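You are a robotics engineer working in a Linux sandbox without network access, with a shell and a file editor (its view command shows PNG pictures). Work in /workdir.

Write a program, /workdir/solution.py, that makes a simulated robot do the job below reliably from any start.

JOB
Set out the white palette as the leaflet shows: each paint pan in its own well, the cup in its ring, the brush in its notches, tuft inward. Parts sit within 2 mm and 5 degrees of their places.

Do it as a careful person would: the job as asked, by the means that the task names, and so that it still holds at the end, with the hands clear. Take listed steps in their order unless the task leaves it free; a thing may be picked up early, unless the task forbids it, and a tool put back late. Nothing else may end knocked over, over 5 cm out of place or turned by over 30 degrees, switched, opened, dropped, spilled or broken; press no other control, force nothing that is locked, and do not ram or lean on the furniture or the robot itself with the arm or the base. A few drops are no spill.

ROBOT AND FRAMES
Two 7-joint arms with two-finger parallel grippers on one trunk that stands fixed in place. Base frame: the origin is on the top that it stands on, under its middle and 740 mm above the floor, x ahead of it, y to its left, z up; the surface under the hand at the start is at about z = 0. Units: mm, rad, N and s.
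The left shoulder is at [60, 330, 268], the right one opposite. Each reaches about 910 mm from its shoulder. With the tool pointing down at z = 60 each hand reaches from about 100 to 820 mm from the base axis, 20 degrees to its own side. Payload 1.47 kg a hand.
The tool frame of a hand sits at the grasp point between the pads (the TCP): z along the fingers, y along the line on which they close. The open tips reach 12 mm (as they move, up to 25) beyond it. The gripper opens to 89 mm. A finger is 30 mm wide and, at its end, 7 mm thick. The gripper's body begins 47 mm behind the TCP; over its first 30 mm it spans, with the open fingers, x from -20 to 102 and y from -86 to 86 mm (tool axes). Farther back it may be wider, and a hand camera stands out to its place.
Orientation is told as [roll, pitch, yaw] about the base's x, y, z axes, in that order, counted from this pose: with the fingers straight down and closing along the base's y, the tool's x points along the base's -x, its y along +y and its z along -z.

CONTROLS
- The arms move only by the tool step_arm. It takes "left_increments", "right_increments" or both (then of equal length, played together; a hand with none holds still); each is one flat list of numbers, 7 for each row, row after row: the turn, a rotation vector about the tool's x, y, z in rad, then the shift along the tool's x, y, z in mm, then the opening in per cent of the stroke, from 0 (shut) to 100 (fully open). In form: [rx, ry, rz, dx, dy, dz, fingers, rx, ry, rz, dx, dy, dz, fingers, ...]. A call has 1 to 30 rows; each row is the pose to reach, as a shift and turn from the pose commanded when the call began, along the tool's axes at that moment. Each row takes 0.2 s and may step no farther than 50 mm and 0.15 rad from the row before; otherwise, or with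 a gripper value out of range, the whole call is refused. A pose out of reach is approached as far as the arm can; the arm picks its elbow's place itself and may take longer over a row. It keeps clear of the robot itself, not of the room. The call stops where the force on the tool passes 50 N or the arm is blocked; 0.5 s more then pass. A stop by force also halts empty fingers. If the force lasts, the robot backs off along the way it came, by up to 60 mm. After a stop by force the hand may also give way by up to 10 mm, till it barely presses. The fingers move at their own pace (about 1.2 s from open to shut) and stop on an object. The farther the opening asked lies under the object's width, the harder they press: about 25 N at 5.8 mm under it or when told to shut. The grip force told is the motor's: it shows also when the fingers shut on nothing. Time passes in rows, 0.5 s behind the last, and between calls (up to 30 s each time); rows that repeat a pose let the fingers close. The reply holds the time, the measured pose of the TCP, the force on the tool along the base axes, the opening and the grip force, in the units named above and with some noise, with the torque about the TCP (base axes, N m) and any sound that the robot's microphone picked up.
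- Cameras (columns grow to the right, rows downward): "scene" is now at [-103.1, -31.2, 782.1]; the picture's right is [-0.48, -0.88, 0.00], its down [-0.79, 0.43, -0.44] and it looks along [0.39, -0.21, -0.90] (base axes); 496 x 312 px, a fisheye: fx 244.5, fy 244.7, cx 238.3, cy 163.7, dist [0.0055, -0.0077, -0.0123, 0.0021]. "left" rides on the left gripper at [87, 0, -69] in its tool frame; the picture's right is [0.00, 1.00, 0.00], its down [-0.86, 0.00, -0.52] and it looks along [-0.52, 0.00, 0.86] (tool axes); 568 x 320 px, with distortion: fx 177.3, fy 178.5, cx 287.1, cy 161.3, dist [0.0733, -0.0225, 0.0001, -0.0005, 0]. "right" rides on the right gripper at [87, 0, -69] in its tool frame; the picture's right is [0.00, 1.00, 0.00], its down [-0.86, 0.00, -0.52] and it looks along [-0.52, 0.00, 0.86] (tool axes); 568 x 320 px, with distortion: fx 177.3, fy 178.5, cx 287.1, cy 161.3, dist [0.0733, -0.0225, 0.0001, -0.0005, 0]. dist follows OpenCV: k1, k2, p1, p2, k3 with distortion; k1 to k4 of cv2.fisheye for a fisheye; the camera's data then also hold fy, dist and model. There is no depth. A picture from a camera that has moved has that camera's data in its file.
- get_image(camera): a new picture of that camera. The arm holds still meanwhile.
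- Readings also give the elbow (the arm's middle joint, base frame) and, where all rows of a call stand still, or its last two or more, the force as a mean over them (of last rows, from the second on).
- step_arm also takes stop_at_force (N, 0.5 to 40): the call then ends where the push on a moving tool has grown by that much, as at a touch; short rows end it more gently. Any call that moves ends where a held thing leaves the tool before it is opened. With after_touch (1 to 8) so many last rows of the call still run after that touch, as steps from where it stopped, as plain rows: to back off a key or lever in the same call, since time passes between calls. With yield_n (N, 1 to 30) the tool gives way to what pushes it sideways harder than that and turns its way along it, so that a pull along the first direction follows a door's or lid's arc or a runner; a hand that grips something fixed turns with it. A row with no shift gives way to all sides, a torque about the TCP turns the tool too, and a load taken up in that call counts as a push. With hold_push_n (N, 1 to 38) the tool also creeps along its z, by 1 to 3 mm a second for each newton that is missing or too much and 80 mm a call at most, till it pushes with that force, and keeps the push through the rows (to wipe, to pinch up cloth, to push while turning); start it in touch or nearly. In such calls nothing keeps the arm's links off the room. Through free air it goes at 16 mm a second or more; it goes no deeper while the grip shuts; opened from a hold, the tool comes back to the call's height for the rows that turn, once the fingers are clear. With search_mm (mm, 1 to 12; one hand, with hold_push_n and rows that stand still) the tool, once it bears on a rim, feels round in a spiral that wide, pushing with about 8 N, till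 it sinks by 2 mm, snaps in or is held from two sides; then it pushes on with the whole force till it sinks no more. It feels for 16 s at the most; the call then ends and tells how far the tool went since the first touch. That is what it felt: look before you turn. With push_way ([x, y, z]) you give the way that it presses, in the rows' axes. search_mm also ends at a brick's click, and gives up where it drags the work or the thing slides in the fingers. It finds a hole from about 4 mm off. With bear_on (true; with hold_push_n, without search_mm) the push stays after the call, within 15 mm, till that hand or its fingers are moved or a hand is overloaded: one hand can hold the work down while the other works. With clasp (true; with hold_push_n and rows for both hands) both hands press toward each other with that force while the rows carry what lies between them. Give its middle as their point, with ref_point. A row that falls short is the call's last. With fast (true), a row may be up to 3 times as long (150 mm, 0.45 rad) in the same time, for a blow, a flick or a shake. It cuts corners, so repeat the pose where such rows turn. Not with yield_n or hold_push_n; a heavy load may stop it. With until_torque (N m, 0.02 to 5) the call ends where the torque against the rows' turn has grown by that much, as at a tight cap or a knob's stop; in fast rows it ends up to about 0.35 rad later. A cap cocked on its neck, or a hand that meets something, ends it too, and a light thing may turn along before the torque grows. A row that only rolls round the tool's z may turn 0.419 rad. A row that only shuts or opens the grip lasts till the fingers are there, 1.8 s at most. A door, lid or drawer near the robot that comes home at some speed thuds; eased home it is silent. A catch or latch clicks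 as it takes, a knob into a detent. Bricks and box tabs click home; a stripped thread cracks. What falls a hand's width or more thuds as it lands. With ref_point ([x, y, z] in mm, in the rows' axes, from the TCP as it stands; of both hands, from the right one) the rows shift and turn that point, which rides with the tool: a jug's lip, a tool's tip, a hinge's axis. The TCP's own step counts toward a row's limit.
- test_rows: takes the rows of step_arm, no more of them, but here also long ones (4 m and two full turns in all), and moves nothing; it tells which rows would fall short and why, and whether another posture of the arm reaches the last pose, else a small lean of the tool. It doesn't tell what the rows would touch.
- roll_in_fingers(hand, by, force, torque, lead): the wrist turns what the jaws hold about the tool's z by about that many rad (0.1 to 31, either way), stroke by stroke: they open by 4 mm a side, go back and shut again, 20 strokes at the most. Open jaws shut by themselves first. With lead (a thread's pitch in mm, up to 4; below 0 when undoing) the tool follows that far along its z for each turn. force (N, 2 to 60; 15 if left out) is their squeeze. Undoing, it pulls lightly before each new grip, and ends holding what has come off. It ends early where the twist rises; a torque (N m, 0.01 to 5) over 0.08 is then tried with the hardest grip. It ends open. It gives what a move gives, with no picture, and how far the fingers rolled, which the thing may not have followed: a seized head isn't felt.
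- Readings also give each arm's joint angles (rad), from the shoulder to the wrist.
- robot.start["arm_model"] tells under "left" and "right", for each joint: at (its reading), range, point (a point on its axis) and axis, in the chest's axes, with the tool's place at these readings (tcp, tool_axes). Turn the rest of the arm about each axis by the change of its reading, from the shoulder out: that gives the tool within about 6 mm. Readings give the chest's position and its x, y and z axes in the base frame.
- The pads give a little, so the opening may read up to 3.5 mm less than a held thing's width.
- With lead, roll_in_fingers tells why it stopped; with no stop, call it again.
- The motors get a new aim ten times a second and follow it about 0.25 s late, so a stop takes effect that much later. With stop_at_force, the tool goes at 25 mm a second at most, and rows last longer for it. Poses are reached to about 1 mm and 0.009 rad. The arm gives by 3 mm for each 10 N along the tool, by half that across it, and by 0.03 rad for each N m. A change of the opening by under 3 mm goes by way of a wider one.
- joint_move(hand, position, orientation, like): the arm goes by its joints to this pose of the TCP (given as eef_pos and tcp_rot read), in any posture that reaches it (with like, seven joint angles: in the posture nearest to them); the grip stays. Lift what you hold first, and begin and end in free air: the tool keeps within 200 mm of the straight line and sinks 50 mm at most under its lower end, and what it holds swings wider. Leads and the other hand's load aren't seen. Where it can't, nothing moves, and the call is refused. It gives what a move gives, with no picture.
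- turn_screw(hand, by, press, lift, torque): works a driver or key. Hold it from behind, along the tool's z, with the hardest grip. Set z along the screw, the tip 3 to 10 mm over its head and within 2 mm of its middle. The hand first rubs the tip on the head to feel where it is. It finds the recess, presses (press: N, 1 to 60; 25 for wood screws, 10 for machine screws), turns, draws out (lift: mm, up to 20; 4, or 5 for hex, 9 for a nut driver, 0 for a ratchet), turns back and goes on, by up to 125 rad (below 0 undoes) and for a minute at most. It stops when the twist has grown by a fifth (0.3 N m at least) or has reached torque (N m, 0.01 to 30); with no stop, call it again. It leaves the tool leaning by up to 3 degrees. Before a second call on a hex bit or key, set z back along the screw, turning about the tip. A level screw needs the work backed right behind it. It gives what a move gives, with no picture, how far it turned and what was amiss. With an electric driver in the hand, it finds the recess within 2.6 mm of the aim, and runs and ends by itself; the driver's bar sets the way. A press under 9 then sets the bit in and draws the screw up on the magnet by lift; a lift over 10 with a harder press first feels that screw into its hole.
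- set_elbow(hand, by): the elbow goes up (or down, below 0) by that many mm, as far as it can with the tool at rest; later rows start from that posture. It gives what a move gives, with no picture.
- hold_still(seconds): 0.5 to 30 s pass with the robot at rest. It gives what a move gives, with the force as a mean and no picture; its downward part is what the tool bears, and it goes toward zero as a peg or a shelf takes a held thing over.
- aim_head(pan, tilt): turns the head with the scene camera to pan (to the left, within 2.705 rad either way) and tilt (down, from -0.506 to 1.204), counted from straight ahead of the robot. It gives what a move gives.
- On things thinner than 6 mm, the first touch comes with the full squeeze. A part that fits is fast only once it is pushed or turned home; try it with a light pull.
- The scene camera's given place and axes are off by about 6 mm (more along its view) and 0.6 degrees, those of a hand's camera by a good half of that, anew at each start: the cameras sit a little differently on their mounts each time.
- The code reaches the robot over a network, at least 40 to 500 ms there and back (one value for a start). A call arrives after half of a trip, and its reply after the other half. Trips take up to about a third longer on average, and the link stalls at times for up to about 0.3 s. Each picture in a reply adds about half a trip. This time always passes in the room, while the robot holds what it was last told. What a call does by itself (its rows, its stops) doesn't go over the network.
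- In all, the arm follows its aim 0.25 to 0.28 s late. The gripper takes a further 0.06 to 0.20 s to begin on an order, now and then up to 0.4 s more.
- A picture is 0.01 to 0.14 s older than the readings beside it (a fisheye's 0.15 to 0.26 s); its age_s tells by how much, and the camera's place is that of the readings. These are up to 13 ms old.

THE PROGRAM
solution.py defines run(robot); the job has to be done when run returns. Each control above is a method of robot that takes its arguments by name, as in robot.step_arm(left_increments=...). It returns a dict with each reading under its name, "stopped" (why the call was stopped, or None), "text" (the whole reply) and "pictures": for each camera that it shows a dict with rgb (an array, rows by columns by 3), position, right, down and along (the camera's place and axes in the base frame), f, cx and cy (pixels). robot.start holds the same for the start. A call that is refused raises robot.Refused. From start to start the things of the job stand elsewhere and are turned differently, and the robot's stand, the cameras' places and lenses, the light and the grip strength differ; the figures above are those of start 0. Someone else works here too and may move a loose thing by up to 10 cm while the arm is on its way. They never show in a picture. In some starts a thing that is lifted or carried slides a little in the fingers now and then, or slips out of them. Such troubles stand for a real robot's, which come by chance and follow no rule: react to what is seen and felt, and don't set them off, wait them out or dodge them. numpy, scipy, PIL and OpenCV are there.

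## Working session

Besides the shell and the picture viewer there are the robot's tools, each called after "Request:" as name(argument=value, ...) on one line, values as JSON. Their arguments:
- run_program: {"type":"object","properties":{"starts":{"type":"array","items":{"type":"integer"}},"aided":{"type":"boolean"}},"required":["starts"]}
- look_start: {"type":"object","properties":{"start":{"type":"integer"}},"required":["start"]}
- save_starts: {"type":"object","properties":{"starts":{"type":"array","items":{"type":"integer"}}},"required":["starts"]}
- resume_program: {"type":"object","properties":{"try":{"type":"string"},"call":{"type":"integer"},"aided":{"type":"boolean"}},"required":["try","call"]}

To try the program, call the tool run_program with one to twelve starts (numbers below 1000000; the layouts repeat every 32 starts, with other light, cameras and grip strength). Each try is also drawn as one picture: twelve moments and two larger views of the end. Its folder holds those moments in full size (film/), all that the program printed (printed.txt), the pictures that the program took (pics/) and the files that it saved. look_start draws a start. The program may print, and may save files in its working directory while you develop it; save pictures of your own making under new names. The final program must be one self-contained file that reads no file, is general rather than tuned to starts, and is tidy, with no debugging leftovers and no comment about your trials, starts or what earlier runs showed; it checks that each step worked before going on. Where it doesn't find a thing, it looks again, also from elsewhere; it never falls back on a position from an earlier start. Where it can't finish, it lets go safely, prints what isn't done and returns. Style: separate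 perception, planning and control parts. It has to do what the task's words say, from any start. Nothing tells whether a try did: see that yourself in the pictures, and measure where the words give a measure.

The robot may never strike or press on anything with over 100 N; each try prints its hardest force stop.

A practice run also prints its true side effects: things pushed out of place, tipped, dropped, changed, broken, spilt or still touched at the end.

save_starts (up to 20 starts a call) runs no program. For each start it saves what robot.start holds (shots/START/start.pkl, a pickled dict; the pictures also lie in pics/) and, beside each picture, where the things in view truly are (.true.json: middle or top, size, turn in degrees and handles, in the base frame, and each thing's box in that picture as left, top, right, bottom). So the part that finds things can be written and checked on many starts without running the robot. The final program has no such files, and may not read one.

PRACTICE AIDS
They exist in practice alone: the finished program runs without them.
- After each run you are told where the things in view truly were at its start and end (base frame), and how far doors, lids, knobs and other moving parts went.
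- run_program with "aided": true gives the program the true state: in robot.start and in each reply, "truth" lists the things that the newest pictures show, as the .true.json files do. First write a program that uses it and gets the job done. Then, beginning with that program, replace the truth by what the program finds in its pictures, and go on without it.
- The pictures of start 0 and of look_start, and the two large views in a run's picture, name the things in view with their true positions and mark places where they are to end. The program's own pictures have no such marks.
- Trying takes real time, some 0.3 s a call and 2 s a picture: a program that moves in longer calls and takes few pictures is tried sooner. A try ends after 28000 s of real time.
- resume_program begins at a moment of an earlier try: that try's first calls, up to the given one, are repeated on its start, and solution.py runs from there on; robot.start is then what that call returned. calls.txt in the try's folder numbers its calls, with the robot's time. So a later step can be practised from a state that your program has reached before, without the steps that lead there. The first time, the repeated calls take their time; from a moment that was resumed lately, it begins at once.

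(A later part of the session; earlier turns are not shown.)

View /workdir/v/a.png

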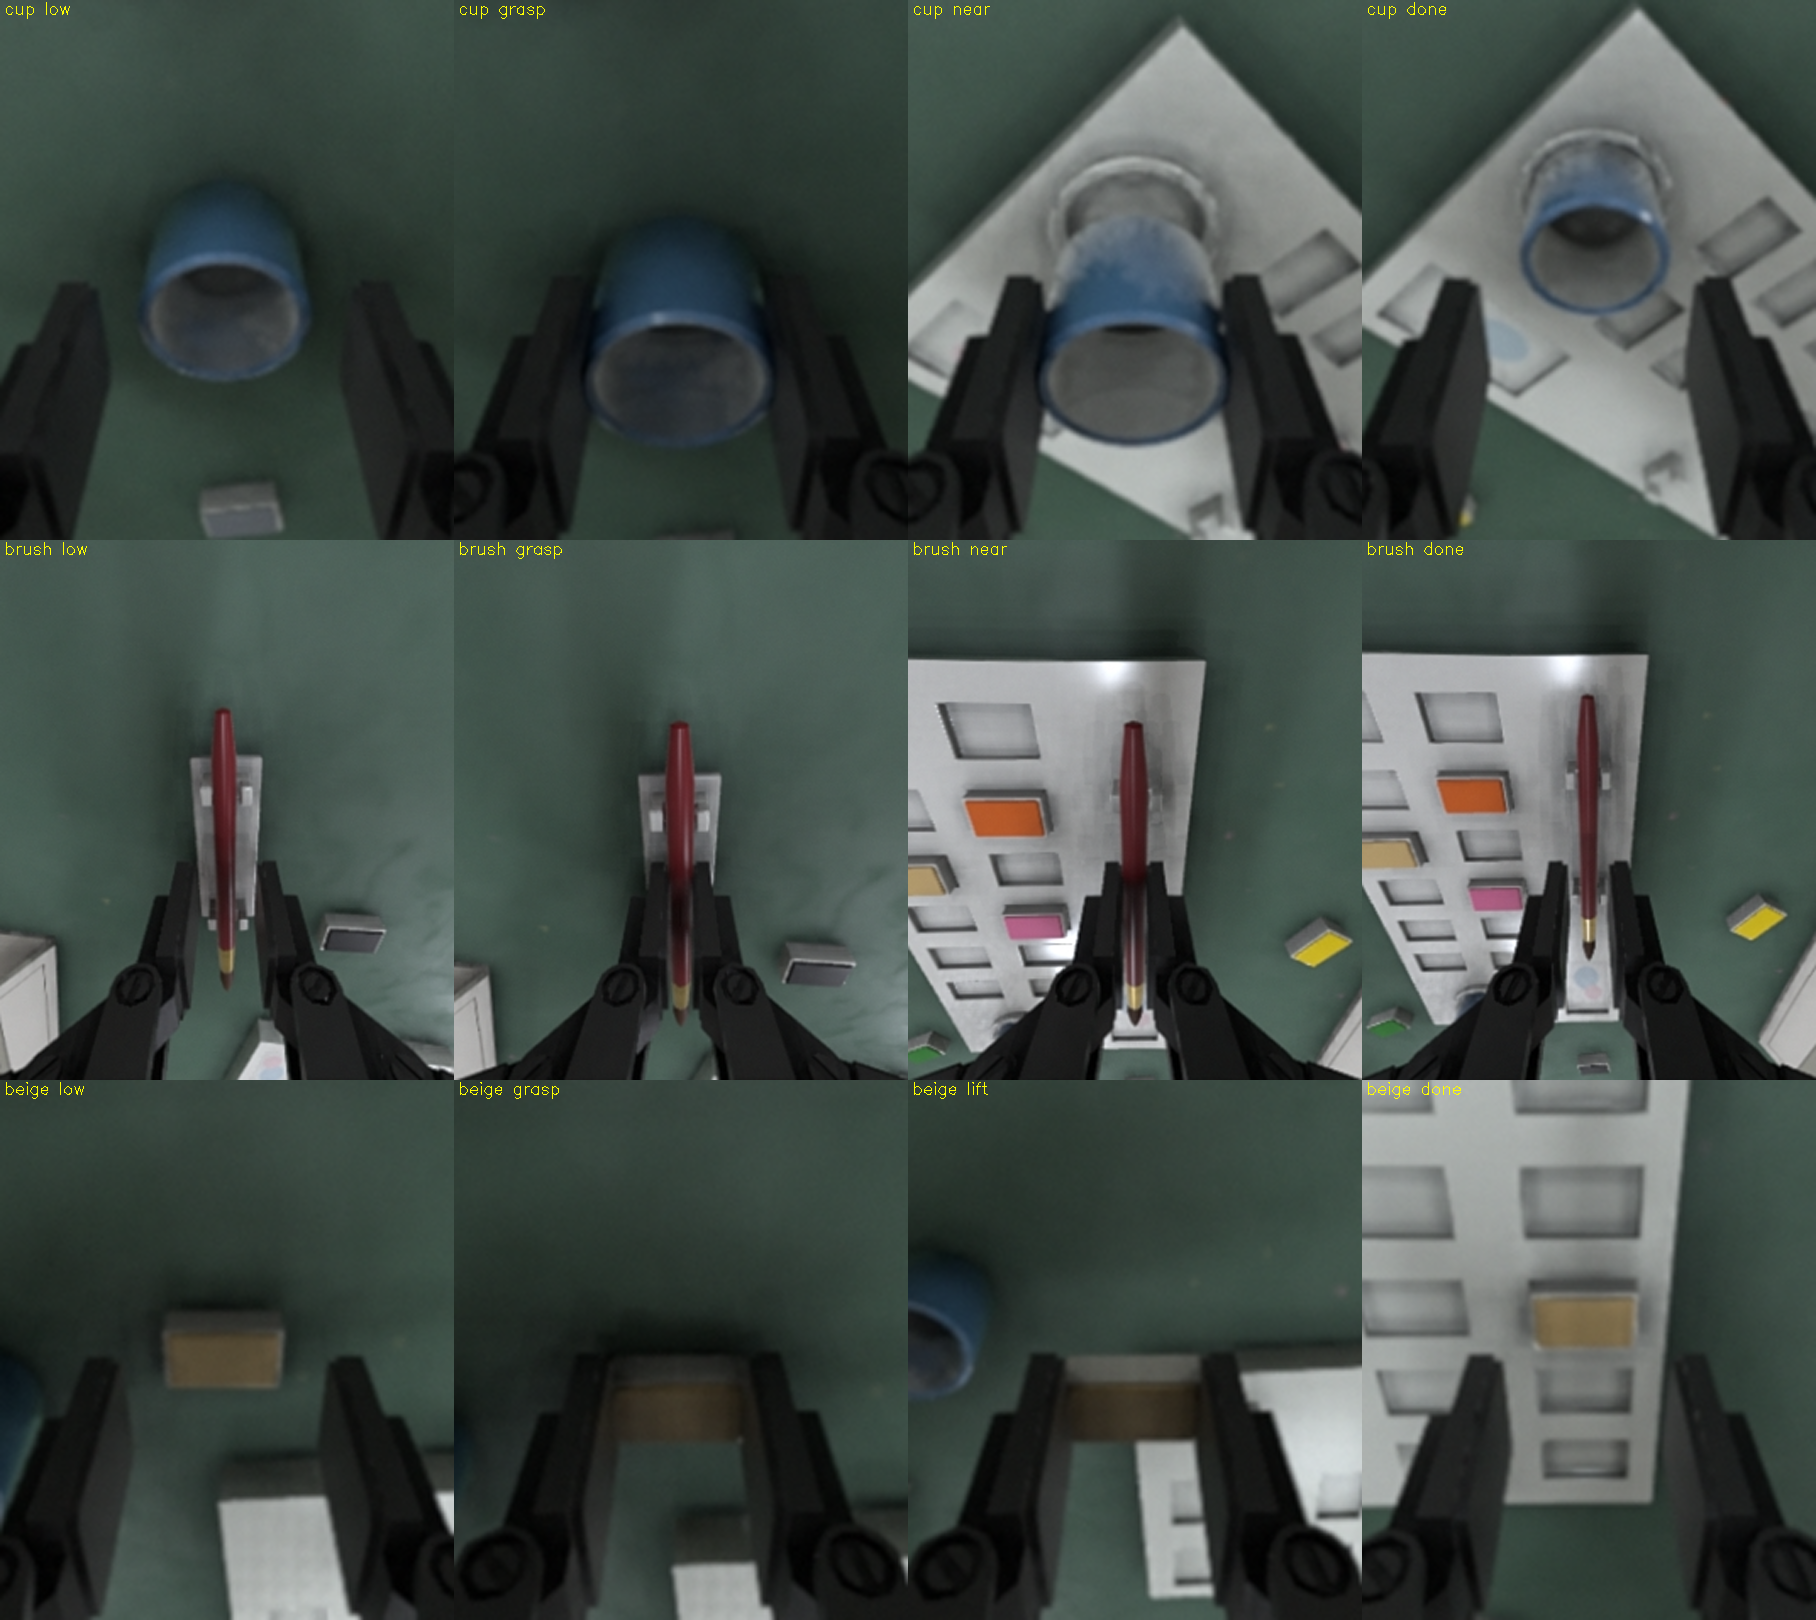

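View /workdir/v/b.png

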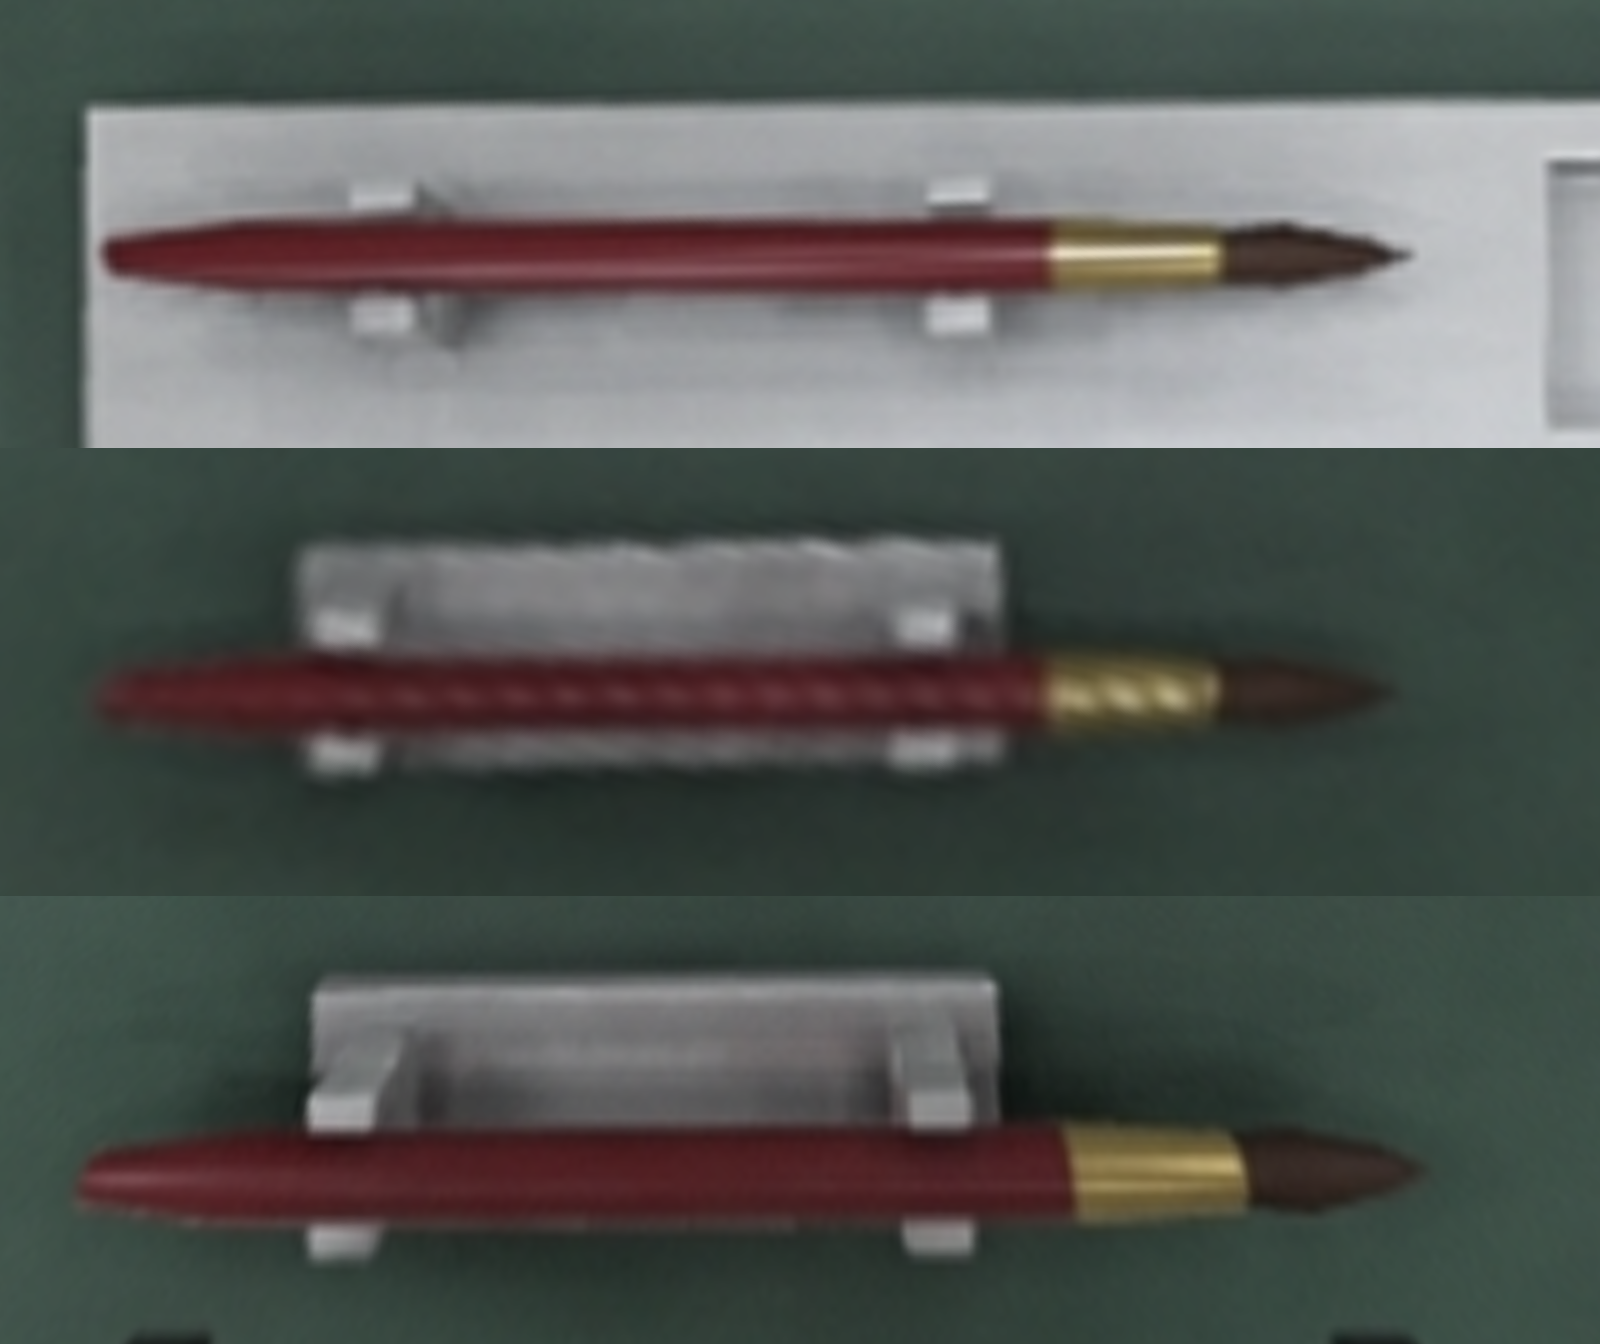

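```bash
cd /workdir; python - <<'E'
import pickle,cv2,numpy as np
L=pickle.load(open('runs/004_start0/log.pkl','rb'))
print([(l['tag'],l['cam'],l['pic']['position'].round()) for l in L])
ims=[np.ascontiguousarray(l['pic']['rgb'][...,::-1]) for l in L][:9]
while len(ims)<9: ims.append(ims[0]*0)
cv2.imwrite('v/a.png',np.vstack([np.hstack(ims[i:i+3]) for i in range(0,9,3)]))
E
ls runs runs/007_start0 runs/007_start0/film; cat shots/0/pics/000_scene.true.json | head -c 1800
```

```text
[('leaf', 'left', array([ 407., -128.,  178.])), ('leaf', 'left', array([ 425., -126.,  172.])), ('leaf', 'left', array([ 424., -142.,  171.])), ('leaf', 'left', array([ 426., -112.,  177.])), ('leaf', 'left', array([ 433., -120.,  170.])), ('leaf', 'left', array([427.,   8., 175.])), ('leaf', 'left', array([428., 144., 172.])), ('op100', 'left', array([313., -79., 109.])), ('op70', 'left', array([314., -79., 109.])), ('op50', 'left', array([313., -80., 109.])), ('op40', 'left', array([313., -80., 108.])), ('op34', 'left', array([312., -80., 109.])), ('op22', 'left', array([313., -79., 109.])), ('op10', 'left', array([313., -80., 109.])), ('op0', 'left', array([312., -80., 108.]))]
runs:
002_start1
003_start0
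004_start0
005_start0
006_start0
007_start0

runs/007_start0:
calls.txt
film
film.png
log.pkl
pics
printed.txt
solution.py

runs/007_start0/film:
00_0s.png
01_18s.png
02_31s.png
03_51s.png
04_62s.png
05_81s.png
06_94s.png
07_115s.png
08_130s.png
09_154s.png
10_171s.png
11_199s.png
{"time_s": 0.0, "things": [{"name": "watercolour palette", "centre": [271.0, -3.0, 15.0], "size": [270.0, 150.0, 30.0], "yaw": -91.0, "tilt": 0, "foot_top_z": [0.0, 30.0], "box": [141, 148, 224, 218]}, {"name": "yellow paint pan", "centre": [401.0, 50.0, 6.0], "size": [19.0, 30.0, 11.0], "yaw": -28.0, "tilt": 0, "foot_top_z": [0.0, 11.0], "box": [152, 156, 160, 162]}, {"name": "orange paint pan", "centre": [350.0, 256.0, 6.0], "size": [19.0, 30.0, 11.0], "yaw": -49.0, "tilt": 0, "foot_top_z": [0.0, 11.0], "box": [108, 190, 118, 198]}, {"name": "red paint pan", "centre": [127.0, -70.0, 6.0], "size": [19.0, 30.0, 11.0], "yaw": 164.0, "tilt": 0, "foot_top_z": [0.0, 11.0], "box": [211, 203, 221, 211]}, {"name": "pink paint pan", "centre": [275.0, 256.0, 6.0], "size": [19.0, 30.0, 11.0], "yaw": 58.0, "tilt": 0, "foot_top_z": [0.0, 11.0], "box": [114, 207, 122, 217]}, {"name": "purple paint pan", "centre": [86.0, -130.0, 6.0], "size": [19.0, 30.0, 11.0], "yaw": 52.0, "tilt": 0, "foot_top_z": [0.0, 11.0], "box": [234, 204, 241, 215]}, {"name": "blue paint pan", "centre": [333.0, -418.0, 6.0], "size": [19.0, 30.0, 11.0], "yaw": -3.0, "tilt": 0, "foot_top_z": [0.0, 11.0]}, {"name": "green paint pan", "centre": [147.0, -149.0, 6.0], "size": [19.0, 30.0, 11.0], "yaw": -63.0, "tilt": 0, "foot_top_z": [0.0, 11.0], "box": [229, 187, 240, 197]}, {"name": "beige paint pan", "centre": [397.0, 125.0, 6.0], "size": [19.0, 30.0, 11.0], "yaw": 175.0, "tilt": 0, "foot_top_z": [0.0, 11.0], "box": [135, 165, 143, 172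]}, {"name": "brown paint pan", "centre": [152.0, 232.0, 6.0], "size": [19.0, 30.0, 11.0], "yaw": 166.0, "tilt": 0, "foot_top_z": [0.0, 11.0], "box": [130, 236, 140, 243]}, {"name": "grey paint pan", "centre": [472.0, 295.0, 6.0], "size": [19.0, 30.0, 11.0], "yaw": -125.0, "tilt": 
```

View /workdir/v/a.png

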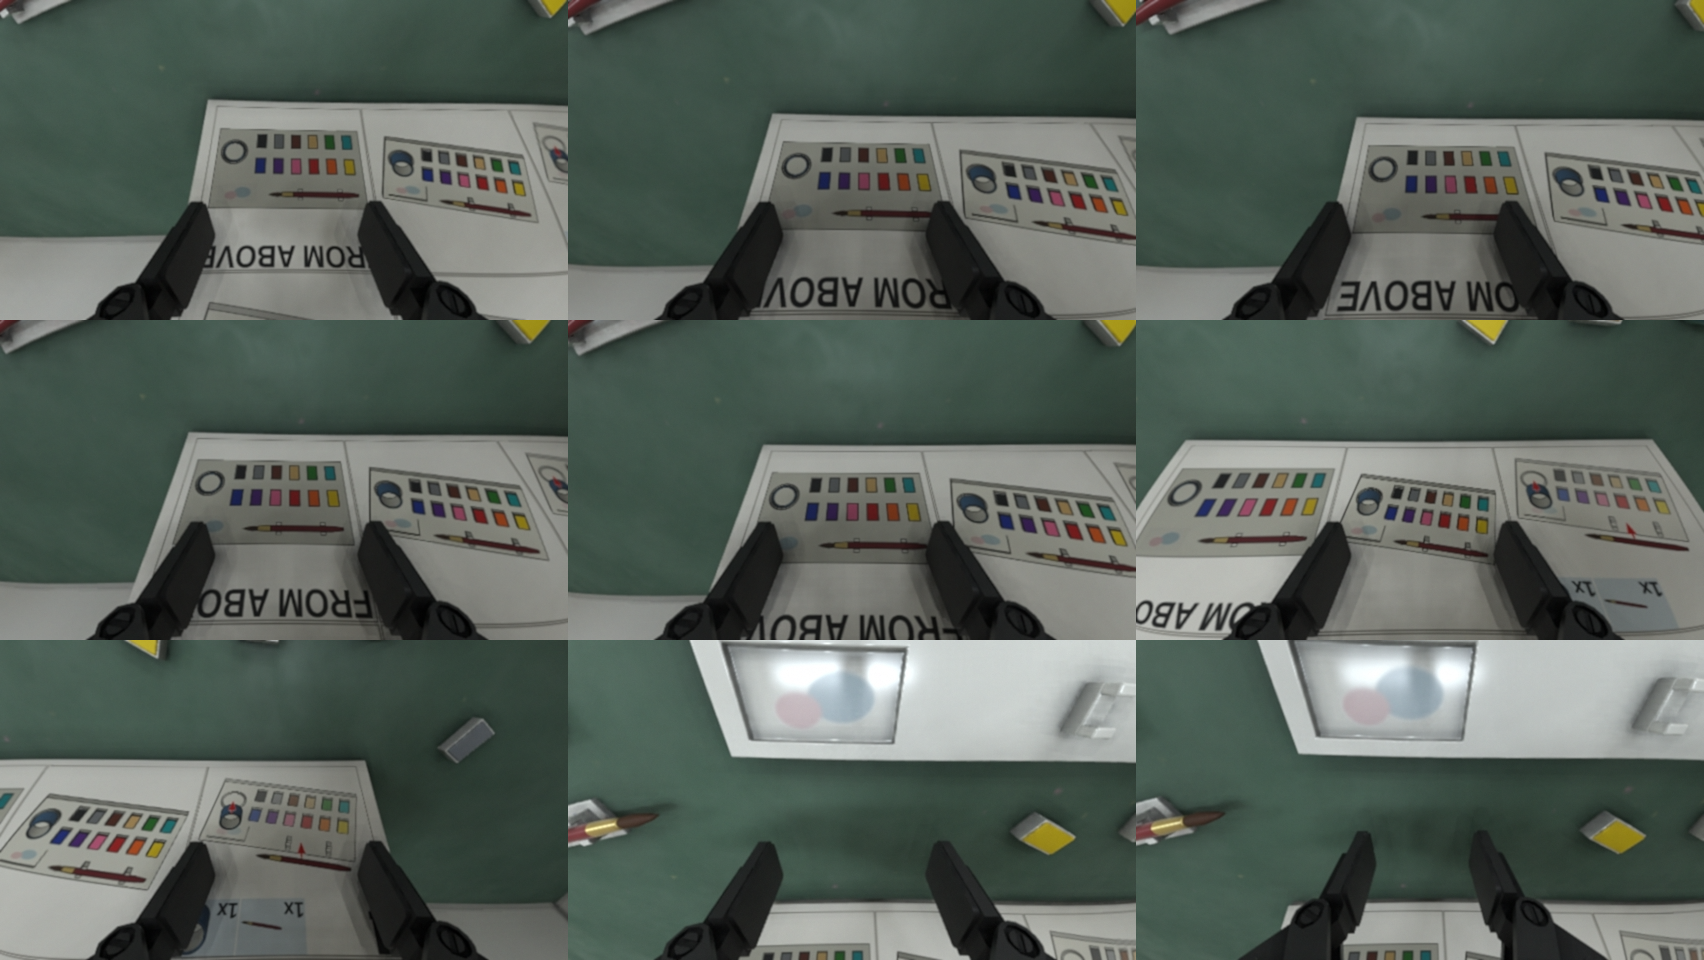

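```bash
cd /workdir; cat > leaf.py <<'E'
import pickle,cv2,numpy as np
from scipy.ndimage import map_coordinates
from scipy.optimize import least_squares
L=pickle.load(open('runs/004_start0/log.pkl','rb'))
# rough pixel of yellow, blue, teal, black
seed={0:[(350,166),(260,165),(347,142),(262,141)],1:[(356,182),(256,181),(351,155),(259,154)],3:[(331,179),(236,177),(330,153),(241,152)],4:[(346,191),(243,192),(341,165),(248,165)]}
W=np.array([[-112,0],[53,0],[-112,-50],[53,-50]],np.float32)
X,Y=np.meshgrid(np.arange(-145,145,.2),np.arange(85,-85,-.2));outs=[]
for i,s in seed.items():
    p=L[i]['pic'];K=np.array([[p['f'],0,p['cx']],[0,p['fy'],p['cy']],[0,0,1]])
    n=cv2.undistortPoints(np.float32(s)[:,None],K,p['dist'])[:,0]
    H=cv2.getPerspectiveTransform(W,n)
    def px(H,x,y):
        P=np.stack([x,y,np.ones_like(x)],-1)@H.T
        return cv2.projectPoints((P/P[...,2:]).reshape(-1,3),np.zeros(3),np.zeros(3),K,p['dist'])[0].reshape(x.shape+(2,))
    im=p['rgb'].astype(float)
    def samp(uv): return np.stack([map_coordinates(im[...,c],[uv[...,1],uv[...,0]],order=3) for c in range(3)],-1)
    for it in range(4):
        a,b=[],[]
        for k in range(6):
            for y in(0,-50):
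                x=-112+33*k;gx,gy=np.meshgrid(np.arange(-16,16.1,1.)+x,np.arange(-22,22.1,1.)+y);v=samp(px(H,gx,gy))
                bg=np.median(np.r_[v[0],v[-1],v[:,0],v[:,-1]],0);w=np.clip(np.linalg.norm(v-bg,axis=2)-8,0,25)
                c=np.array([(w*gx).sum(),(w*gy).sum()])/w.sum();a.append((x,y));q=H@[*c,1];b.append(q[:2]/q[2])
        # plate corners lend the homography its far side
        H=cv2.findHomography(np.array(a,float),np.array(b))[0]
    outs.append(samp(px(H,X,Y)))
im=np.clip(np.vstack([o[50:400] for o in outs])*1.8,0,255).astype(np.uint8)
im=np.ascontiguousarray(im[...,::-1])
for x in(-135,-122.5,-90,-20,-7,13.5,36.5,135):
    c=int((x+145)*5)
    for k in range(4):
        cv2.line(im,(c,k*350+10),(c,k*350+70),(0,255,255),1);cv2.line(im,(c,k*350+160),(c,k*350+200),(0,255,255),1)
cv2.imwrite('v/a.png',im)
E
python leaf.py
```

```text
(no output)
```

View /workdir/v/a.png

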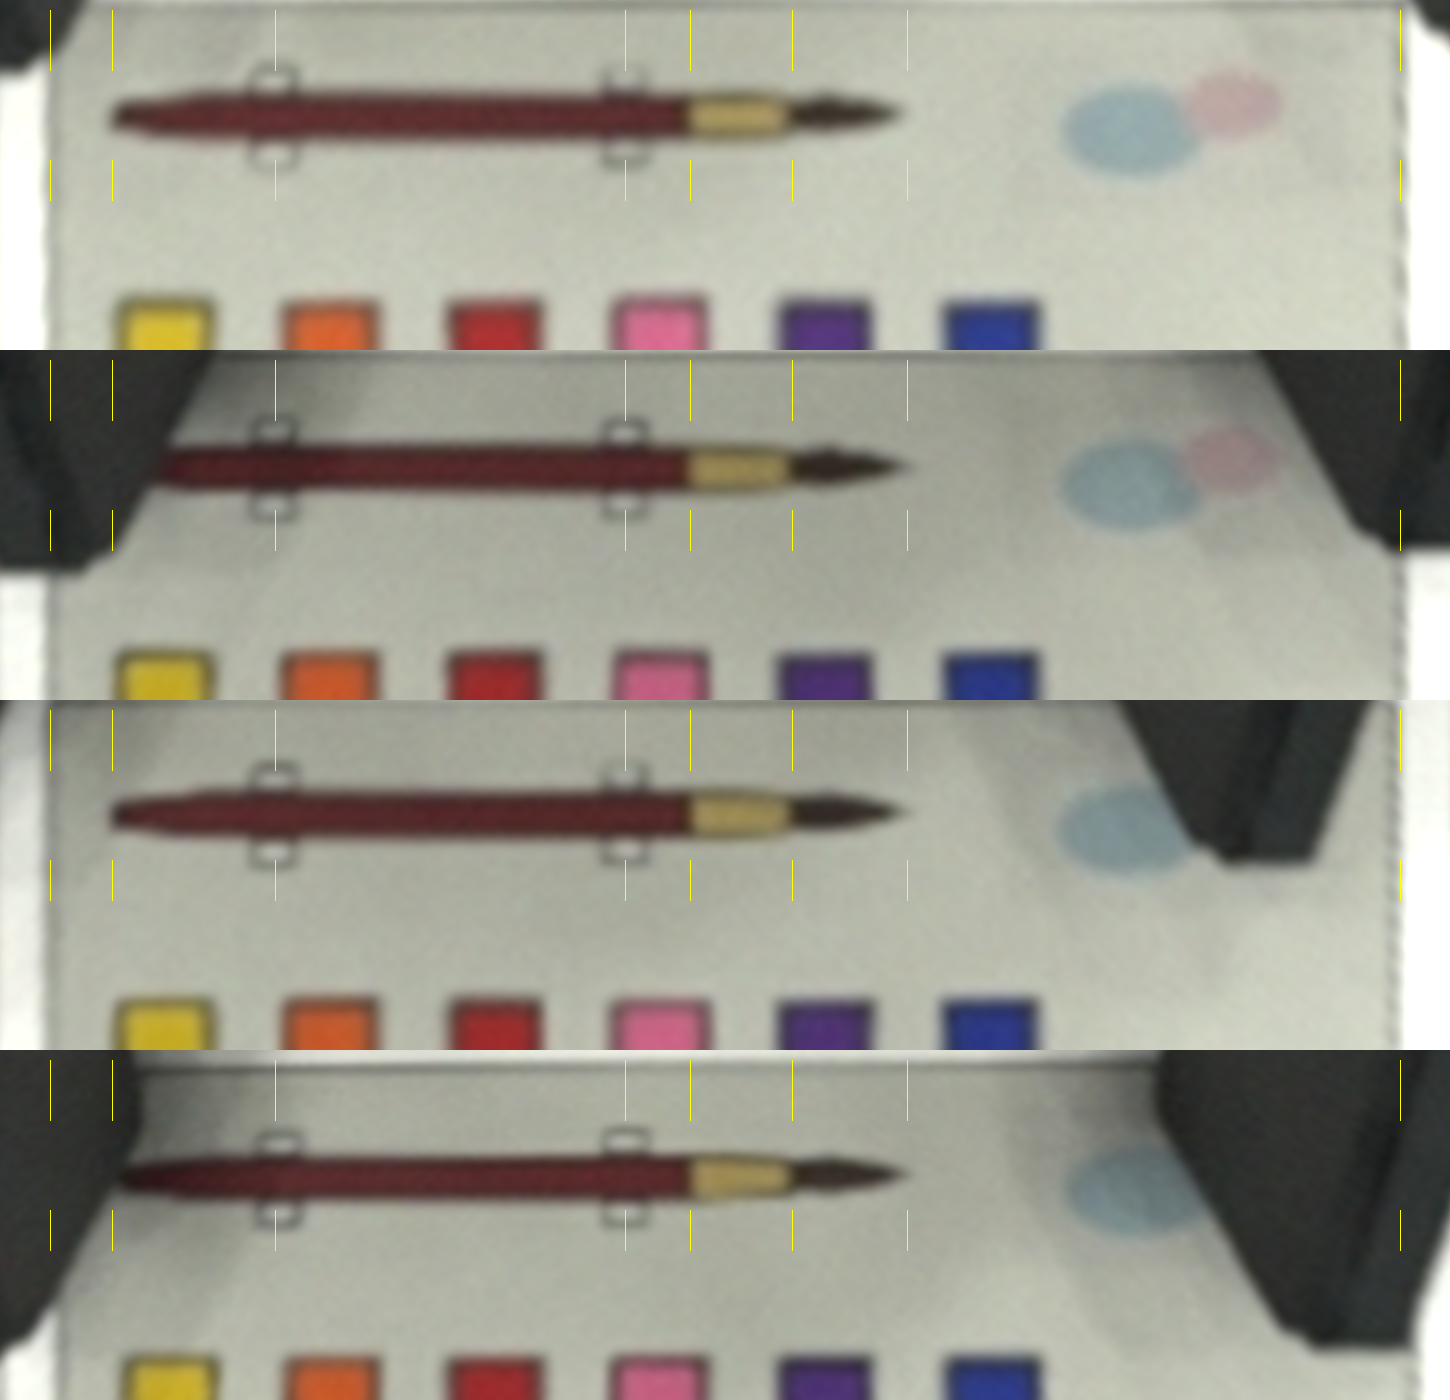

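```bash
mkdir -p /workdir/src; cd /workdir/src; cat > p0_job.py <<'E'
"""Sets out the watercolour palette as its leaflet shows.

Lengths are in mm and poses are 4x4 matrices. Joint angles are in rad, other angles in degrees.
"""
import functools
import itertools
from dataclasses import dataclass, field

import cv2
import numpy as np
from numpy.linalg import inv, norm
from scipy import ndimage, optimize, special
from scipy.spatial.transform import Rotation


# ======================================================================================
# Geometry and the job
# ======================================================================================

def pose(x=0.0, y=0.0, z=0.0, yaw=0.0, pitch=0.0):
    matrix = np.eye(4)
    matrix[:3, :3] = Rotation.from_euler("ZY", [yaw, pitch], degrees=True).as_matrix()
    matrix[:3, 3] = x, y, z
    return matrix


def twist(shift, turn):
    """The pose made of a shift and a rotation vector in rad."""
    matrix = np.eye(4)
    matrix[:3, :3] = Rotation.from_rotvec(turn).as_matrix()
    matrix[:3, 3] = shift
    return matrix


def carry(frame, points):
    return np.asarray(points, float) @ frame[:3, :3].T + frame[:3, 3]


def raised(frame, height):
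    return pose(z=height) @ frame


def yaw_of(frame):
    return np.degrees(np.arctan2(frame[1, 0], frame[0, 0]))


def tilt_of(frame):
    return np.degrees(np.arccos(np.clip(frame[2, 2], -1, 1)))


def apart(a, b):
    """Level distance between two poses."""
    return norm(a[:2, 3] - b[:2, 3])


def unit(vectors):
    return vectors / (norm(vectors, axis=-1, keepdims=True) + 1e-12)


def box(length, width, low, high, x=0.0, y=0.0):
    return np.array([(x + i * length / 2, y + j * width / 2, z)
                     for z in (low, high) for i in (-1, 1) for j in (-1, 1)])


def drum(radius, *heights, count=28):
    angles = np.arange(count) * 2 * np.pi / count
    return np.array([(radius * np.cos(a), radius * np.sin(a), z) for z in heights for a in angles])


def spindle(*sections):
    """Points on a round body along x, from its (x, radius) sections."""
    return np.vstack([drum(radius, x, count=12)[:, [2, 0, 1]] for x, radius in sections])


@dataclass(eq=False)
class Kind:
    """The shape of a sort of part and the ways to hold it, in the part's own frame."""
    layers: list        # convex patches of one colour each, in the order in which they are drawn
    outline: np.ndarray  # the room that it takes where it lies
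    balls: np.ndarray   # spheres (x, y, z, radius) that cover it
    grips: list         # (yaw of the tool, width between the pads)
    alike: list         # yaws that leave the part as it was
    grip_x: float       # where along x it is held
    tips: float         # height of the fingertips in a grip
    top: float
    lying: float        # height of its origin when it lies on a flat surface
    sink: float         # depth of its seat in the palette


PAN = Kind(layers=[box(19, 30, 0, 10.5), box(19, 30, 10.5, 10.5), box(16.6, 27.6, 10.5, 11)],
           outline=box(19, 30, 0, 11), balls=np.array([[0, -6, 5, 14], [0, 6, 5, 14]]),
           grips=[(90, 19), (270, 19), (0, 30), (180, 30)], alike=[0, 180],
           grip_x=0, tips=5, top=10.5, lying=0, sink=4)
CUP = Kind(layers=[drum(20, 0, 34), drum(20, 34), drum(17.8, 34)],
           outline=drum(20, 0, 34), balls=np.array([[0, 0, 17, 26]]),
           grips=[(yaw, 40) for yaw in range(0, 360, 30)], alike=list(range(0, 360, 30)),
           grip_x=0, tips=14, top=34, lying=0, sink=8)
BRUSH = Kind(layers=[spindle((56, 3.2), (64, 3.8), (79.5, 0.4)),
                     spindle((-79.5, 2.2), (-62.5, 4.5), (36, 4.5)), spindle((36, 4.5), (56, 3.3))],
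             outline=box(159, 28, -15, 5), balls=np.array([[x, 0, 0, 8] for x in range(-75, 76, 15)]),
             grips=[(0, 9), (180, 9)], alike=[0],
             grip_x=-12, tips=-7, top=4.5, lying=4.5, sink=6.5)

# The paints in the leaflet's order, as they look beside a white of 255.
PAINTS = {"yellow": (250, 215, 40), "orange": (250, 115, 40), "red": (205, 40, 45),
          "pink": (245, 120, 175), "purple": (115, 60, 165), "blue": (45, 65, 185),
          "teal": (40, 170, 180), "green": (60, 150, 65), "beige": (225, 185, 125),
          "brown": (120, 70, 55), "grey": (140, 142, 150), "black": (45, 45, 48)}
TABLE_COLOUR = np.array([82.0, 104.0, 94.0])

# The palette's frame lies under its middle, with x toward the ring and y toward the notches.
PLATE_LENGTH, PLATE_WIDTH, PLATE_TOP = 270.0, 150.0, 16.0
WELL_SIZE = (20.3, 31.3)
MIXING_WELL = (93.0, 50.0, 66.0, 33.0)
PALETTE_BODY = [box(PLATE_LENGTH, PLATE_WIDTH, 0, PLATE_TOP),
                box(8, 22, 0, 30, -90, 52), box(8, 22, 0, 30, -20, 52),
                drum(25, 0, 24) + [103, -25, 0]]
PLACES = {name: pose(-112 + 33 * (i % 6), -50 * (i // 6), 12) for i, name in enumerate(PAINTS)}
PLACES.update(cup=pose(103, -25, 16), brush=pose(-43, 52, 28))
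KINDS = {**dict.fromkeys(PAINTS, PAN), "cup": CUP, "brush": BRUSH}

HANDS = ("left", "right")
TOOL_DOWN = np.diag([-1.0, 1.0, -1.0, 1.0])
STROKE = 89.0


def tip_depth(opening):
    """How far the fingertips reach beyond the TCP."""
    return np.interp(opening, [0, 8, 20, 30, 36, 45, 62, 89],
                     [24.6, 25.1, 25.3, 24.9, 24.6, 23.7, 20.8, 12.2])


def misplacement(kind, found, wanted):
    """Distance and angle from a part's pose to the nearest pose that is like the wanted one."""
    offset = inv(wanted) @ found
    period = 360 / len(kind.alike)
    yaw = 0 if kind is CUP else abs((yaw_of(offset) + period / 2) % period - period / 2)
    return norm(offset[:3, 3]), max(yaw, tilt_of(offset))


E
cat > p1_see.py <<'E'
# ======================================================================================
# Perception
# ======================================================================================

# A lens holds a camera's corrections: shift, turn, share of the focal length, centre.
LENS_SPREAD = np.array([3, 3, 5, 0.007, 0.007, 0.007, 0.01, 2, 2])


def finger_blocks(opening):
    """Convex blocks that cover both fingers, in the tool's frame."""
    inner, tip = opening / 2, tip_depth(opening)
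    blocks = [box(30, 8, tip - 20, tip, y=inner + 4), box(32, 16, tip - 62, tip - 17, y=inner + 8),
              np.vstack([box(38, 26, tip - 62, tip - 44, y=inner + 17), box(38, 56, -88, -78, y=inner / 2 + 36)])]
    return blocks + [block * [1, -1, 1] for block in blocks]


class View:
    """A picture with its camera; for a hand's camera also the tool's pose and opening."""

    def __init__(self, picture, lens=None, tool=None, opening=None):
        self.picture = picture
        self.rgb = picture["rgb"].astype(np.float32)
        self.axes = np.array([picture["right"], picture["down"], picture["along"]])
        self.origin = np.array(picture["position"])
        self.lens = np.zeros(len(LENS_SPREAD)) if lens is None else lens
        self.tool = tool
        self.hidden = np.zeros(self.rgb.shape[:2], bool)
        if tool is not None:
            blocks = [(block - [0, 0, 0], tool) for block in finger_blocks(opening)]
            self.hidden = self.cover([carry(frame, block) for block, frame in blocks], 2)
            self.hidden[-20:] = True

    def rays(self, points, lens=None):
        """Points in the camera's frame."""
        lens = self.lens if lens is None else lens
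        local = (np.asarray(points, float) - self.origin) @ self.axes.T - lens[:3]
        return local @ Rotation.from_rotvec(lens[3:6]).as_matrix()

    def optics(self, lens=None):
        lens = self.lens if lens is None else lens
        picture = self.picture
        return (np.array([picture["f"], picture["fy"]]) * (1 + lens[6]),
                np.array([picture["cx"], picture["cy"]]) + lens[7:9])

    def project(self, points, lens=None):
        """Pixels of points; those behind the camera land far outside the picture."""
        ray, k = self.rays(points, lens), self.picture["dist"]
        if self.picture["model"] == "fisheye":
            angle = np.arctan2(norm(ray[..., :2], axis=-1, keepdims=True), ray[..., 2:])
            flat = unit(ray[..., :2]) * angle * np.polyval([*k[3::-1], 1], np.minimum(angle, 1.3) ** 2)
        else:
            flat = ray[..., :2] / np.maximum(ray[..., 2:], 1.0)
            square = np.minimum((flat ** 2).sum(-1, keepdims=True), 3.2)
            skew = np.array([k[3], k[2]])
            flat = flat * (np.polyval([k[4], k[1], k[0], 1], square) + 2 * (flat @ skew)[..., None]) + square * skew
        focal, centre = self.optics(lens)
        return flat * focal + centre

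    def straighten(self, pixels):
        """Where a pinhole camera would show these pixels of a hand's camera."""
        focal, centre = self.optics()
        flat = ((pixels - centre) / focal)[:, None]
        return cv2.undistortPoints(flat, np.eye(3), np.asarray(self.picture["dist"], float))[:, 0] * focal[0]

    def pinhole(self, points):
        ray = self.rays(points)
        return ray[:, :2] / np.maximum(ray[:, 2:], 1.0) * self.optics()[0][0]

    def cover(self, bodies, margin=0):
        """Mask of the pixels that convex bodies cover."""
        mask = np.zeros(self.rgb.shape[:2], np.uint8)
        for body in bodies:
            corners = np.clip(self.project(body), -3000, 3000).round().astype(np.int32)
            cv2.fillConvexPoly(mask, cv2.convexHull(corners), 1)
        return cv2.dilate(mask, cv2.getStructuringElement(cv2.MORPH_ELLIPSE, (2 * margin + 1,) * 2)) > 0

    def sample(self, image, points):
        """An image's values at a grid of points; zero outside the picture."""
        pixels = np.clip(self.project(points), -9, 9999).astype(np.float32)
        return cv2.remap(image.astype(np.float32), pixels[..., 0], pixels[..., 1], cv2.INTER_LINEAR)

    def shows(self, points):
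        return self.sample(~self.hidden, np.reshape(points, (1, -1, 3)))[0] > 0.99

    def range_to(self, frame):
        return norm(frame[:3, 3] - self.origin)

    @functools.cached_property
    def table(self):
        """Mask of the bare green table."""
        level = np.log(cv2.GaussianBlur(self.rgb, (0, 0), 1.0) + 4)
        green = level[..., 1] - (level[..., 0] + level[..., 2]) / 2
        warmth = level[..., 0] - level[..., 2]
        mask = (green > 0.085) & (green < 0.27) & (level[..., 1] > np.log(26)) & ~self.hidden
        return mask & (abs(warmth - np.median(warmth[mask])) < 0.13) if mask.any() else mask

    @functools.cached_property
    def balanced(self):
        """The picture with its colour cast and exposure taken out by the table's colour."""
        return self.rgb * TABLE_COLOUR / np.median(self.rgb[self.table], axis=0) if self.table.any() else self.rgb

    @functools.cached_property
    def spline(self):
        return ndimage.spline_filter(self.rgb.mean(axis=2, dtype=float))


class Grid:
    """A level grid of points over the table: rows along x, columns along y."""

    def __init__(self, low, high, cell):
        self.low, self.cell = np.array(low, float), cell
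        self.xy = np.stack(np.meshgrid(*[np.arange(a, b, cell) for a, b in zip(low, high)], indexing="ij"), -1)
        self.shape = self.xy.shape[:2]

    def at(self, height):
        return np.dstack([self.xy, np.full(self.shape, height)])

    def footprint(self, body, margin=0.0):
        mask = np.zeros(self.shape, np.uint8)
        corners = cv2.convexHull(((body[:, :2] - self.low) / self.cell)[:, ::-1].round().astype(np.int32))
        cv2.fillConvexPoly(mask, corners, 1)
        cv2.polylines(mask, [corners], True, 1, 1 + 2 * round(margin / self.cell))
        return mask > 0


# ---- Parts ---------------------------------------------------------------------------

ON_SURFACE = (8, 8, 0, 0, 0, 25)
AT_ANY_HEIGHT = (8, 8, 10, 0, 0, 25)
ANYHOW = (8, 8, 10, 10, 10, 25)


@dataclass
class Fit:
    pose: np.ndarray
    colours: np.ndarray     # of the kind's layers, in the last view
    score: float            # share of the patch's contrast that the shape explains


class Patch:
    """The pixels of a view on and around a part, and the background behind it."""

    def __init__(self, view, kind, frame, blur, band, masked):
        self.view = view
        bodies = [carry(frame, layer) for layer in kind.layers]
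        usable = ~(view.hidden | view.cover(masked, 1))
        body = view.cover(bodies, band - 1)
        rows, columns = np.nonzero(view.cover(bodies, band) & usable)
        image = cv2.GaussianBlur(view.balanced, (0, 0), blur) if blur else view.balanced
        outside = (usable & ~body).astype(np.float32)
        spread = cv2.GaussianBlur(np.dstack([image * outside[..., None], outside]), (0, 0), 3)[rows, columns]
        self.seen = image[rows, columns]
        self.background = (spread[:, :3] + 1e-3 * TABLE_COLOUR) / (spread[:, 3:] + 1e-3)
        self.size = len(rows)
        self.pixels = view.straighten(np.c_[columns, rows].astype(float)) if self.size else None

    def match(self, kind, frame, softness):
        """Draws the part with the colours that fit best; gives what is left over, and the colours."""
        shares = np.ones((self.size, 1))
        for layer in kind.layers:
            corners = self.view.pinhole(carry(frame, layer))
            corners = corners[cv2.convexHull(corners.astype(np.float32), returnPoints=False)[:, 0]]
            inward = unit(np.roll(corners, -1, axis=0) - corners) @ [[0, 1], [-1, 0]]
            depth = (self.pixels @ inward.T - (corners * inward).sum(1)).min(axis=1, keepdims=True)
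            covered = special.ndtr(depth / softness)
            shares = np.hstack([shares * (1 - covered), covered])
        wanted = self.seen - shares[:, :1] * self.background
        colours = np.linalg.solve(shares.T @ shares + 0.02 * np.eye(shares.shape[1]), shares.T @ wanted)
        return wanted - shares @ colours, colours[1:]


def fit_part(kind, views, guess, spread=ON_SURFACE, axes=None, masked=(), rough=True):
    """Moves a part's pose until its drawing matches the views; None if they don't show it.

    spread tells how far it may shift along and turn about the axes (its own, unless given).
    """
    spread = np.array(spread, float)
    spread[5] *= kind is not CUP
    free = np.flatnonzero(spread)
    pivot = guess.copy()
    pivot[:3, :3] = (guess if axes is None else axes)[:3, :3]
    pivot[:3, 3] = carry(guess, [0, 0, kind.top])
    hold = inv(pivot) @ guess

    def placed(x):
        change = np.zeros(6)
        change[free] = x[:-1]
        return pivot @ twist(change[:3], np.radians(change[3:])) @ hold

    def errors(x):
        frame = placed(x)
        left = [patch.match(kind, frame, np.hypot(x[-1], blur))[0].ravel() / 12 for patch in patches]
        return np.concatenate(left + [x[:-1] / spread[free], [(x[-1] - 0.9) * 4]])

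    x = np.r_[np.zeros(len(free)), 0.9]
    for blur, band in [(2.0, 7), (0.8, 4), (0, 3)][0 if rough else 1:]:
        patches = [Patch(view, kind, placed(x), blur, band, masked) for view in views]
        patches = [patch for patch in patches if patch.size > 40]
        if not patches:
            return None
        slopes = lambda x: optimize.approx_fprime(x, errors, 0.02)
        x = optimize.least_squares(errors, x, slopes, loss="soft_l1", ftol=1e-3, max_nfev=12).x
    matches = [patch.match(kind, placed(x), abs(x[-1])) for patch in patches]
    left = sum((rest ** 2).sum() for rest, _ in matches)
    contrast = sum(((patch.seen - patch.background) ** 2).sum() for patch in patches)
    return Fit(placed(x), matches[-1][1], 1 - left / contrast)


def tone(rgb):
    """Lightness, warmth and greenness of colours, scaled so that distances tell paints apart."""
    level = np.log(np.maximum(rgb, 0) + 15)
    red, green, blue = np.moveaxis(level, -1, 0)
    return np.stack([(red + green + blue) / 3, red - blue, 2 * green - red - blue], -1).astype(np.float32)


def peaks(score, threshold, size):
    found = np.argwhere((score == ndimage.maximum_filter(score, size)) & (score > threshold))
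    return sorted(map(tuple, found), key=lambda cell: -score[cell])


def suggest_pans(view, grid, height):
    """Poses of evenly coloured rectangles of a paint's size that stand out on all four sides."""
    points = grid.at(height + PAN.top)
    tones = tone(view.sample(view.balanced, points))
    squares = (tones ** 2).sum(-1)
    offsets = (np.indices((31, 31)).transpose(1, 2, 0) - 15) * grid.cell
    yaws, scores = np.arange(0, 180, 15), []
    for yaw in yaws:
        local = offsets @ pose(yaw=yaw)[:2, :2]

        def mean(image, x, y, length, width):
            kernel = np.clip((np.array([length, width]) / 2 - abs(local - [x, y])) / grid.cell + 0.5, 0, 1).prod(-1)
            return cv2.filter2D(image, -1, (kernel / kernel.sum()).astype(np.float32))

        paint = mean(tones, 0, 0, 12, 23)
        unevenness = np.sqrt(np.maximum(mean(squares, 0, 0, 12, 23) - (paint ** 2).sum(-1), 0))
        sides = []
        for sign in (-1, 1):
            sides.append(np.maximum(*[norm(mean(tones, sign * x, 0, 3, 20) - paint, axis=-1) for x in (11, 21)]))
            sides.append(np.maximum(*[norm(mean(tones, 0, sign * y, 10, 3) - paint, axis=-1) for y in (16.5, 26)]))
        sides = np.array(sides)
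        scores.append(sides.min(axis=0) - 1.5 * unevenness)
    best = np.max(scores, axis=0) * (view.sample(~view.hidden, points) > 0.99)
    return [pose(*grid.xy[cell], height, yaws[np.argmax([score[cell] for score in scores])])
            for cell in peaks(best, 0.12, 11)]


def suggest_cups(view, grid, height):
    """Poses of blue rings as wide as the cup's rim."""
    tones = tone(view.sample(view.balanced, grid.at(height + CUP.top)))
    blue = np.clip(-tones[..., 1] - 0.1, 0, 0.3)
    radius = norm(np.indices((25, 25)) - 12, axis=0) * grid.cell
    rim, inside = (radius > 17) & (radius < 21), radius < 13
    score = cv2.filter2D(blue, -1, (rim / rim.sum() - inside / inside.sum()).astype(np.float32))
    return [pose(*grid.xy[cell], height) for cell in peaks(score, 0.06, 21)[:3]]


def suggest_brushes(view, grid, height):
    """Poses of slim red bars as long as the handle, each way round."""
    tones = tone(view.sample(view.balanced, grid.at(height)))
    labels, count = ndimage.label((tones[..., 2] < -0.3) & (tones[..., 1] > 0.2))
    found = []
    for label in range(1, count + 1):
        cells = grid.xy[labels == label]
        if len(cells) * grid.cell ** 2 > 450:
            centre = cells.mean(axis=0)
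            _, sizes, (along, _) = np.linalg.svd(cells - centre, full_matrices=False)
            length, width = sizes * np.sqrt(12 / len(cells))
            if 85 < length < 150 and width < 20:
                found += [pose(*(centre + 20 * way), height, np.degrees(np.arctan2(way[1], way[0])))
                          for way in (along, -along)]
    return found


E
cat > ../lib.py <<'E'
import glob,os
_d=os.path.dirname(os.path.abspath(__file__))
exec(compile(''.join(open(f).read() for f in sorted(glob.glob(_d+'/src/p*.py'))),'sol','exec'))
import pickle,json,time,sys
np.set_printoptions(precision=2,suppress=True,linewidth=170)
def tool_of(r,h):
    T=np.eye(4);T[:3,:3]=Rotation.from_euler('xyz',r[h+'_tcp_rot']).as_matrix();T[:3,3]=r[h+'_eef_pos'];return T@TOOL_DOWN
def logview(l,lens=None):
    h=l['cam'];return View(l['pic'],lens,tool_of(l['last'],h),l['last'][h+'_gripper_width'])
def startviews(s):
    d=pickle.load(open(f'{_d}/shots/{s}/start.pkl','rb'));th={}
    for f in glob.glob(f'{_d}/shots/{s}/pics/*.true.json'):
        for t in json.load(open(f))['things']: th[t['name']]=t
    return d,{c:View(d['pictures'][c],None,*((tool_of(d,c),d[c+'_gripper_width']) if c!='scene' else ())) for c in d['pictures']},th
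def sheet(ims,cols,out='v/a.png'):
    ims=list(ims)
    while len(ims)%cols: ims.append(ims[0]*0)
    cv2.imwrite(out,np.vstack([np.hstack(ims[i:i+cols]) for i in range(0,len(ims),cols)]))
def bgr(v,s=1): return cv2.resize(np.ascontiguousarray(v.picture['rgb'][...,::-1]),None,fx=s,fy=s,interpolation=cv2.INTER_CUBIC)
def draw(im,v,bodies,s=1,col=(0,255,255)):
    for b in bodies:
        uv=np.clip((v.project(b)+.5)*s-.5,-3000,3000);cv2.polylines(im,[cv2.convexHull(np.int32(uv*16))],True,col,1,cv2.LINE_AA,4)
E
cd ..; python - <<'E'
from lib import *
L=pickle.load(open('runs/004_start0/log.pkl','rb'))
lens=np.array([.4,-1.95,6,-.004,.001,.004,.004,-.4,-.25]);ims=[]
for l in L:
    if l['tag'] in('op100','op50','op22','op0'):
        v=logview(l,lens);im=cv2.convertScaleAbs(bgr(v,1.6),alpha=2);draw(im,v,[carry(v.tool,b) for b in finger_blocks(l['last']['left_gripper_width'])],1.6);ims.append(im)
sheet(ims,2)
E
```

```text
(no output)
```

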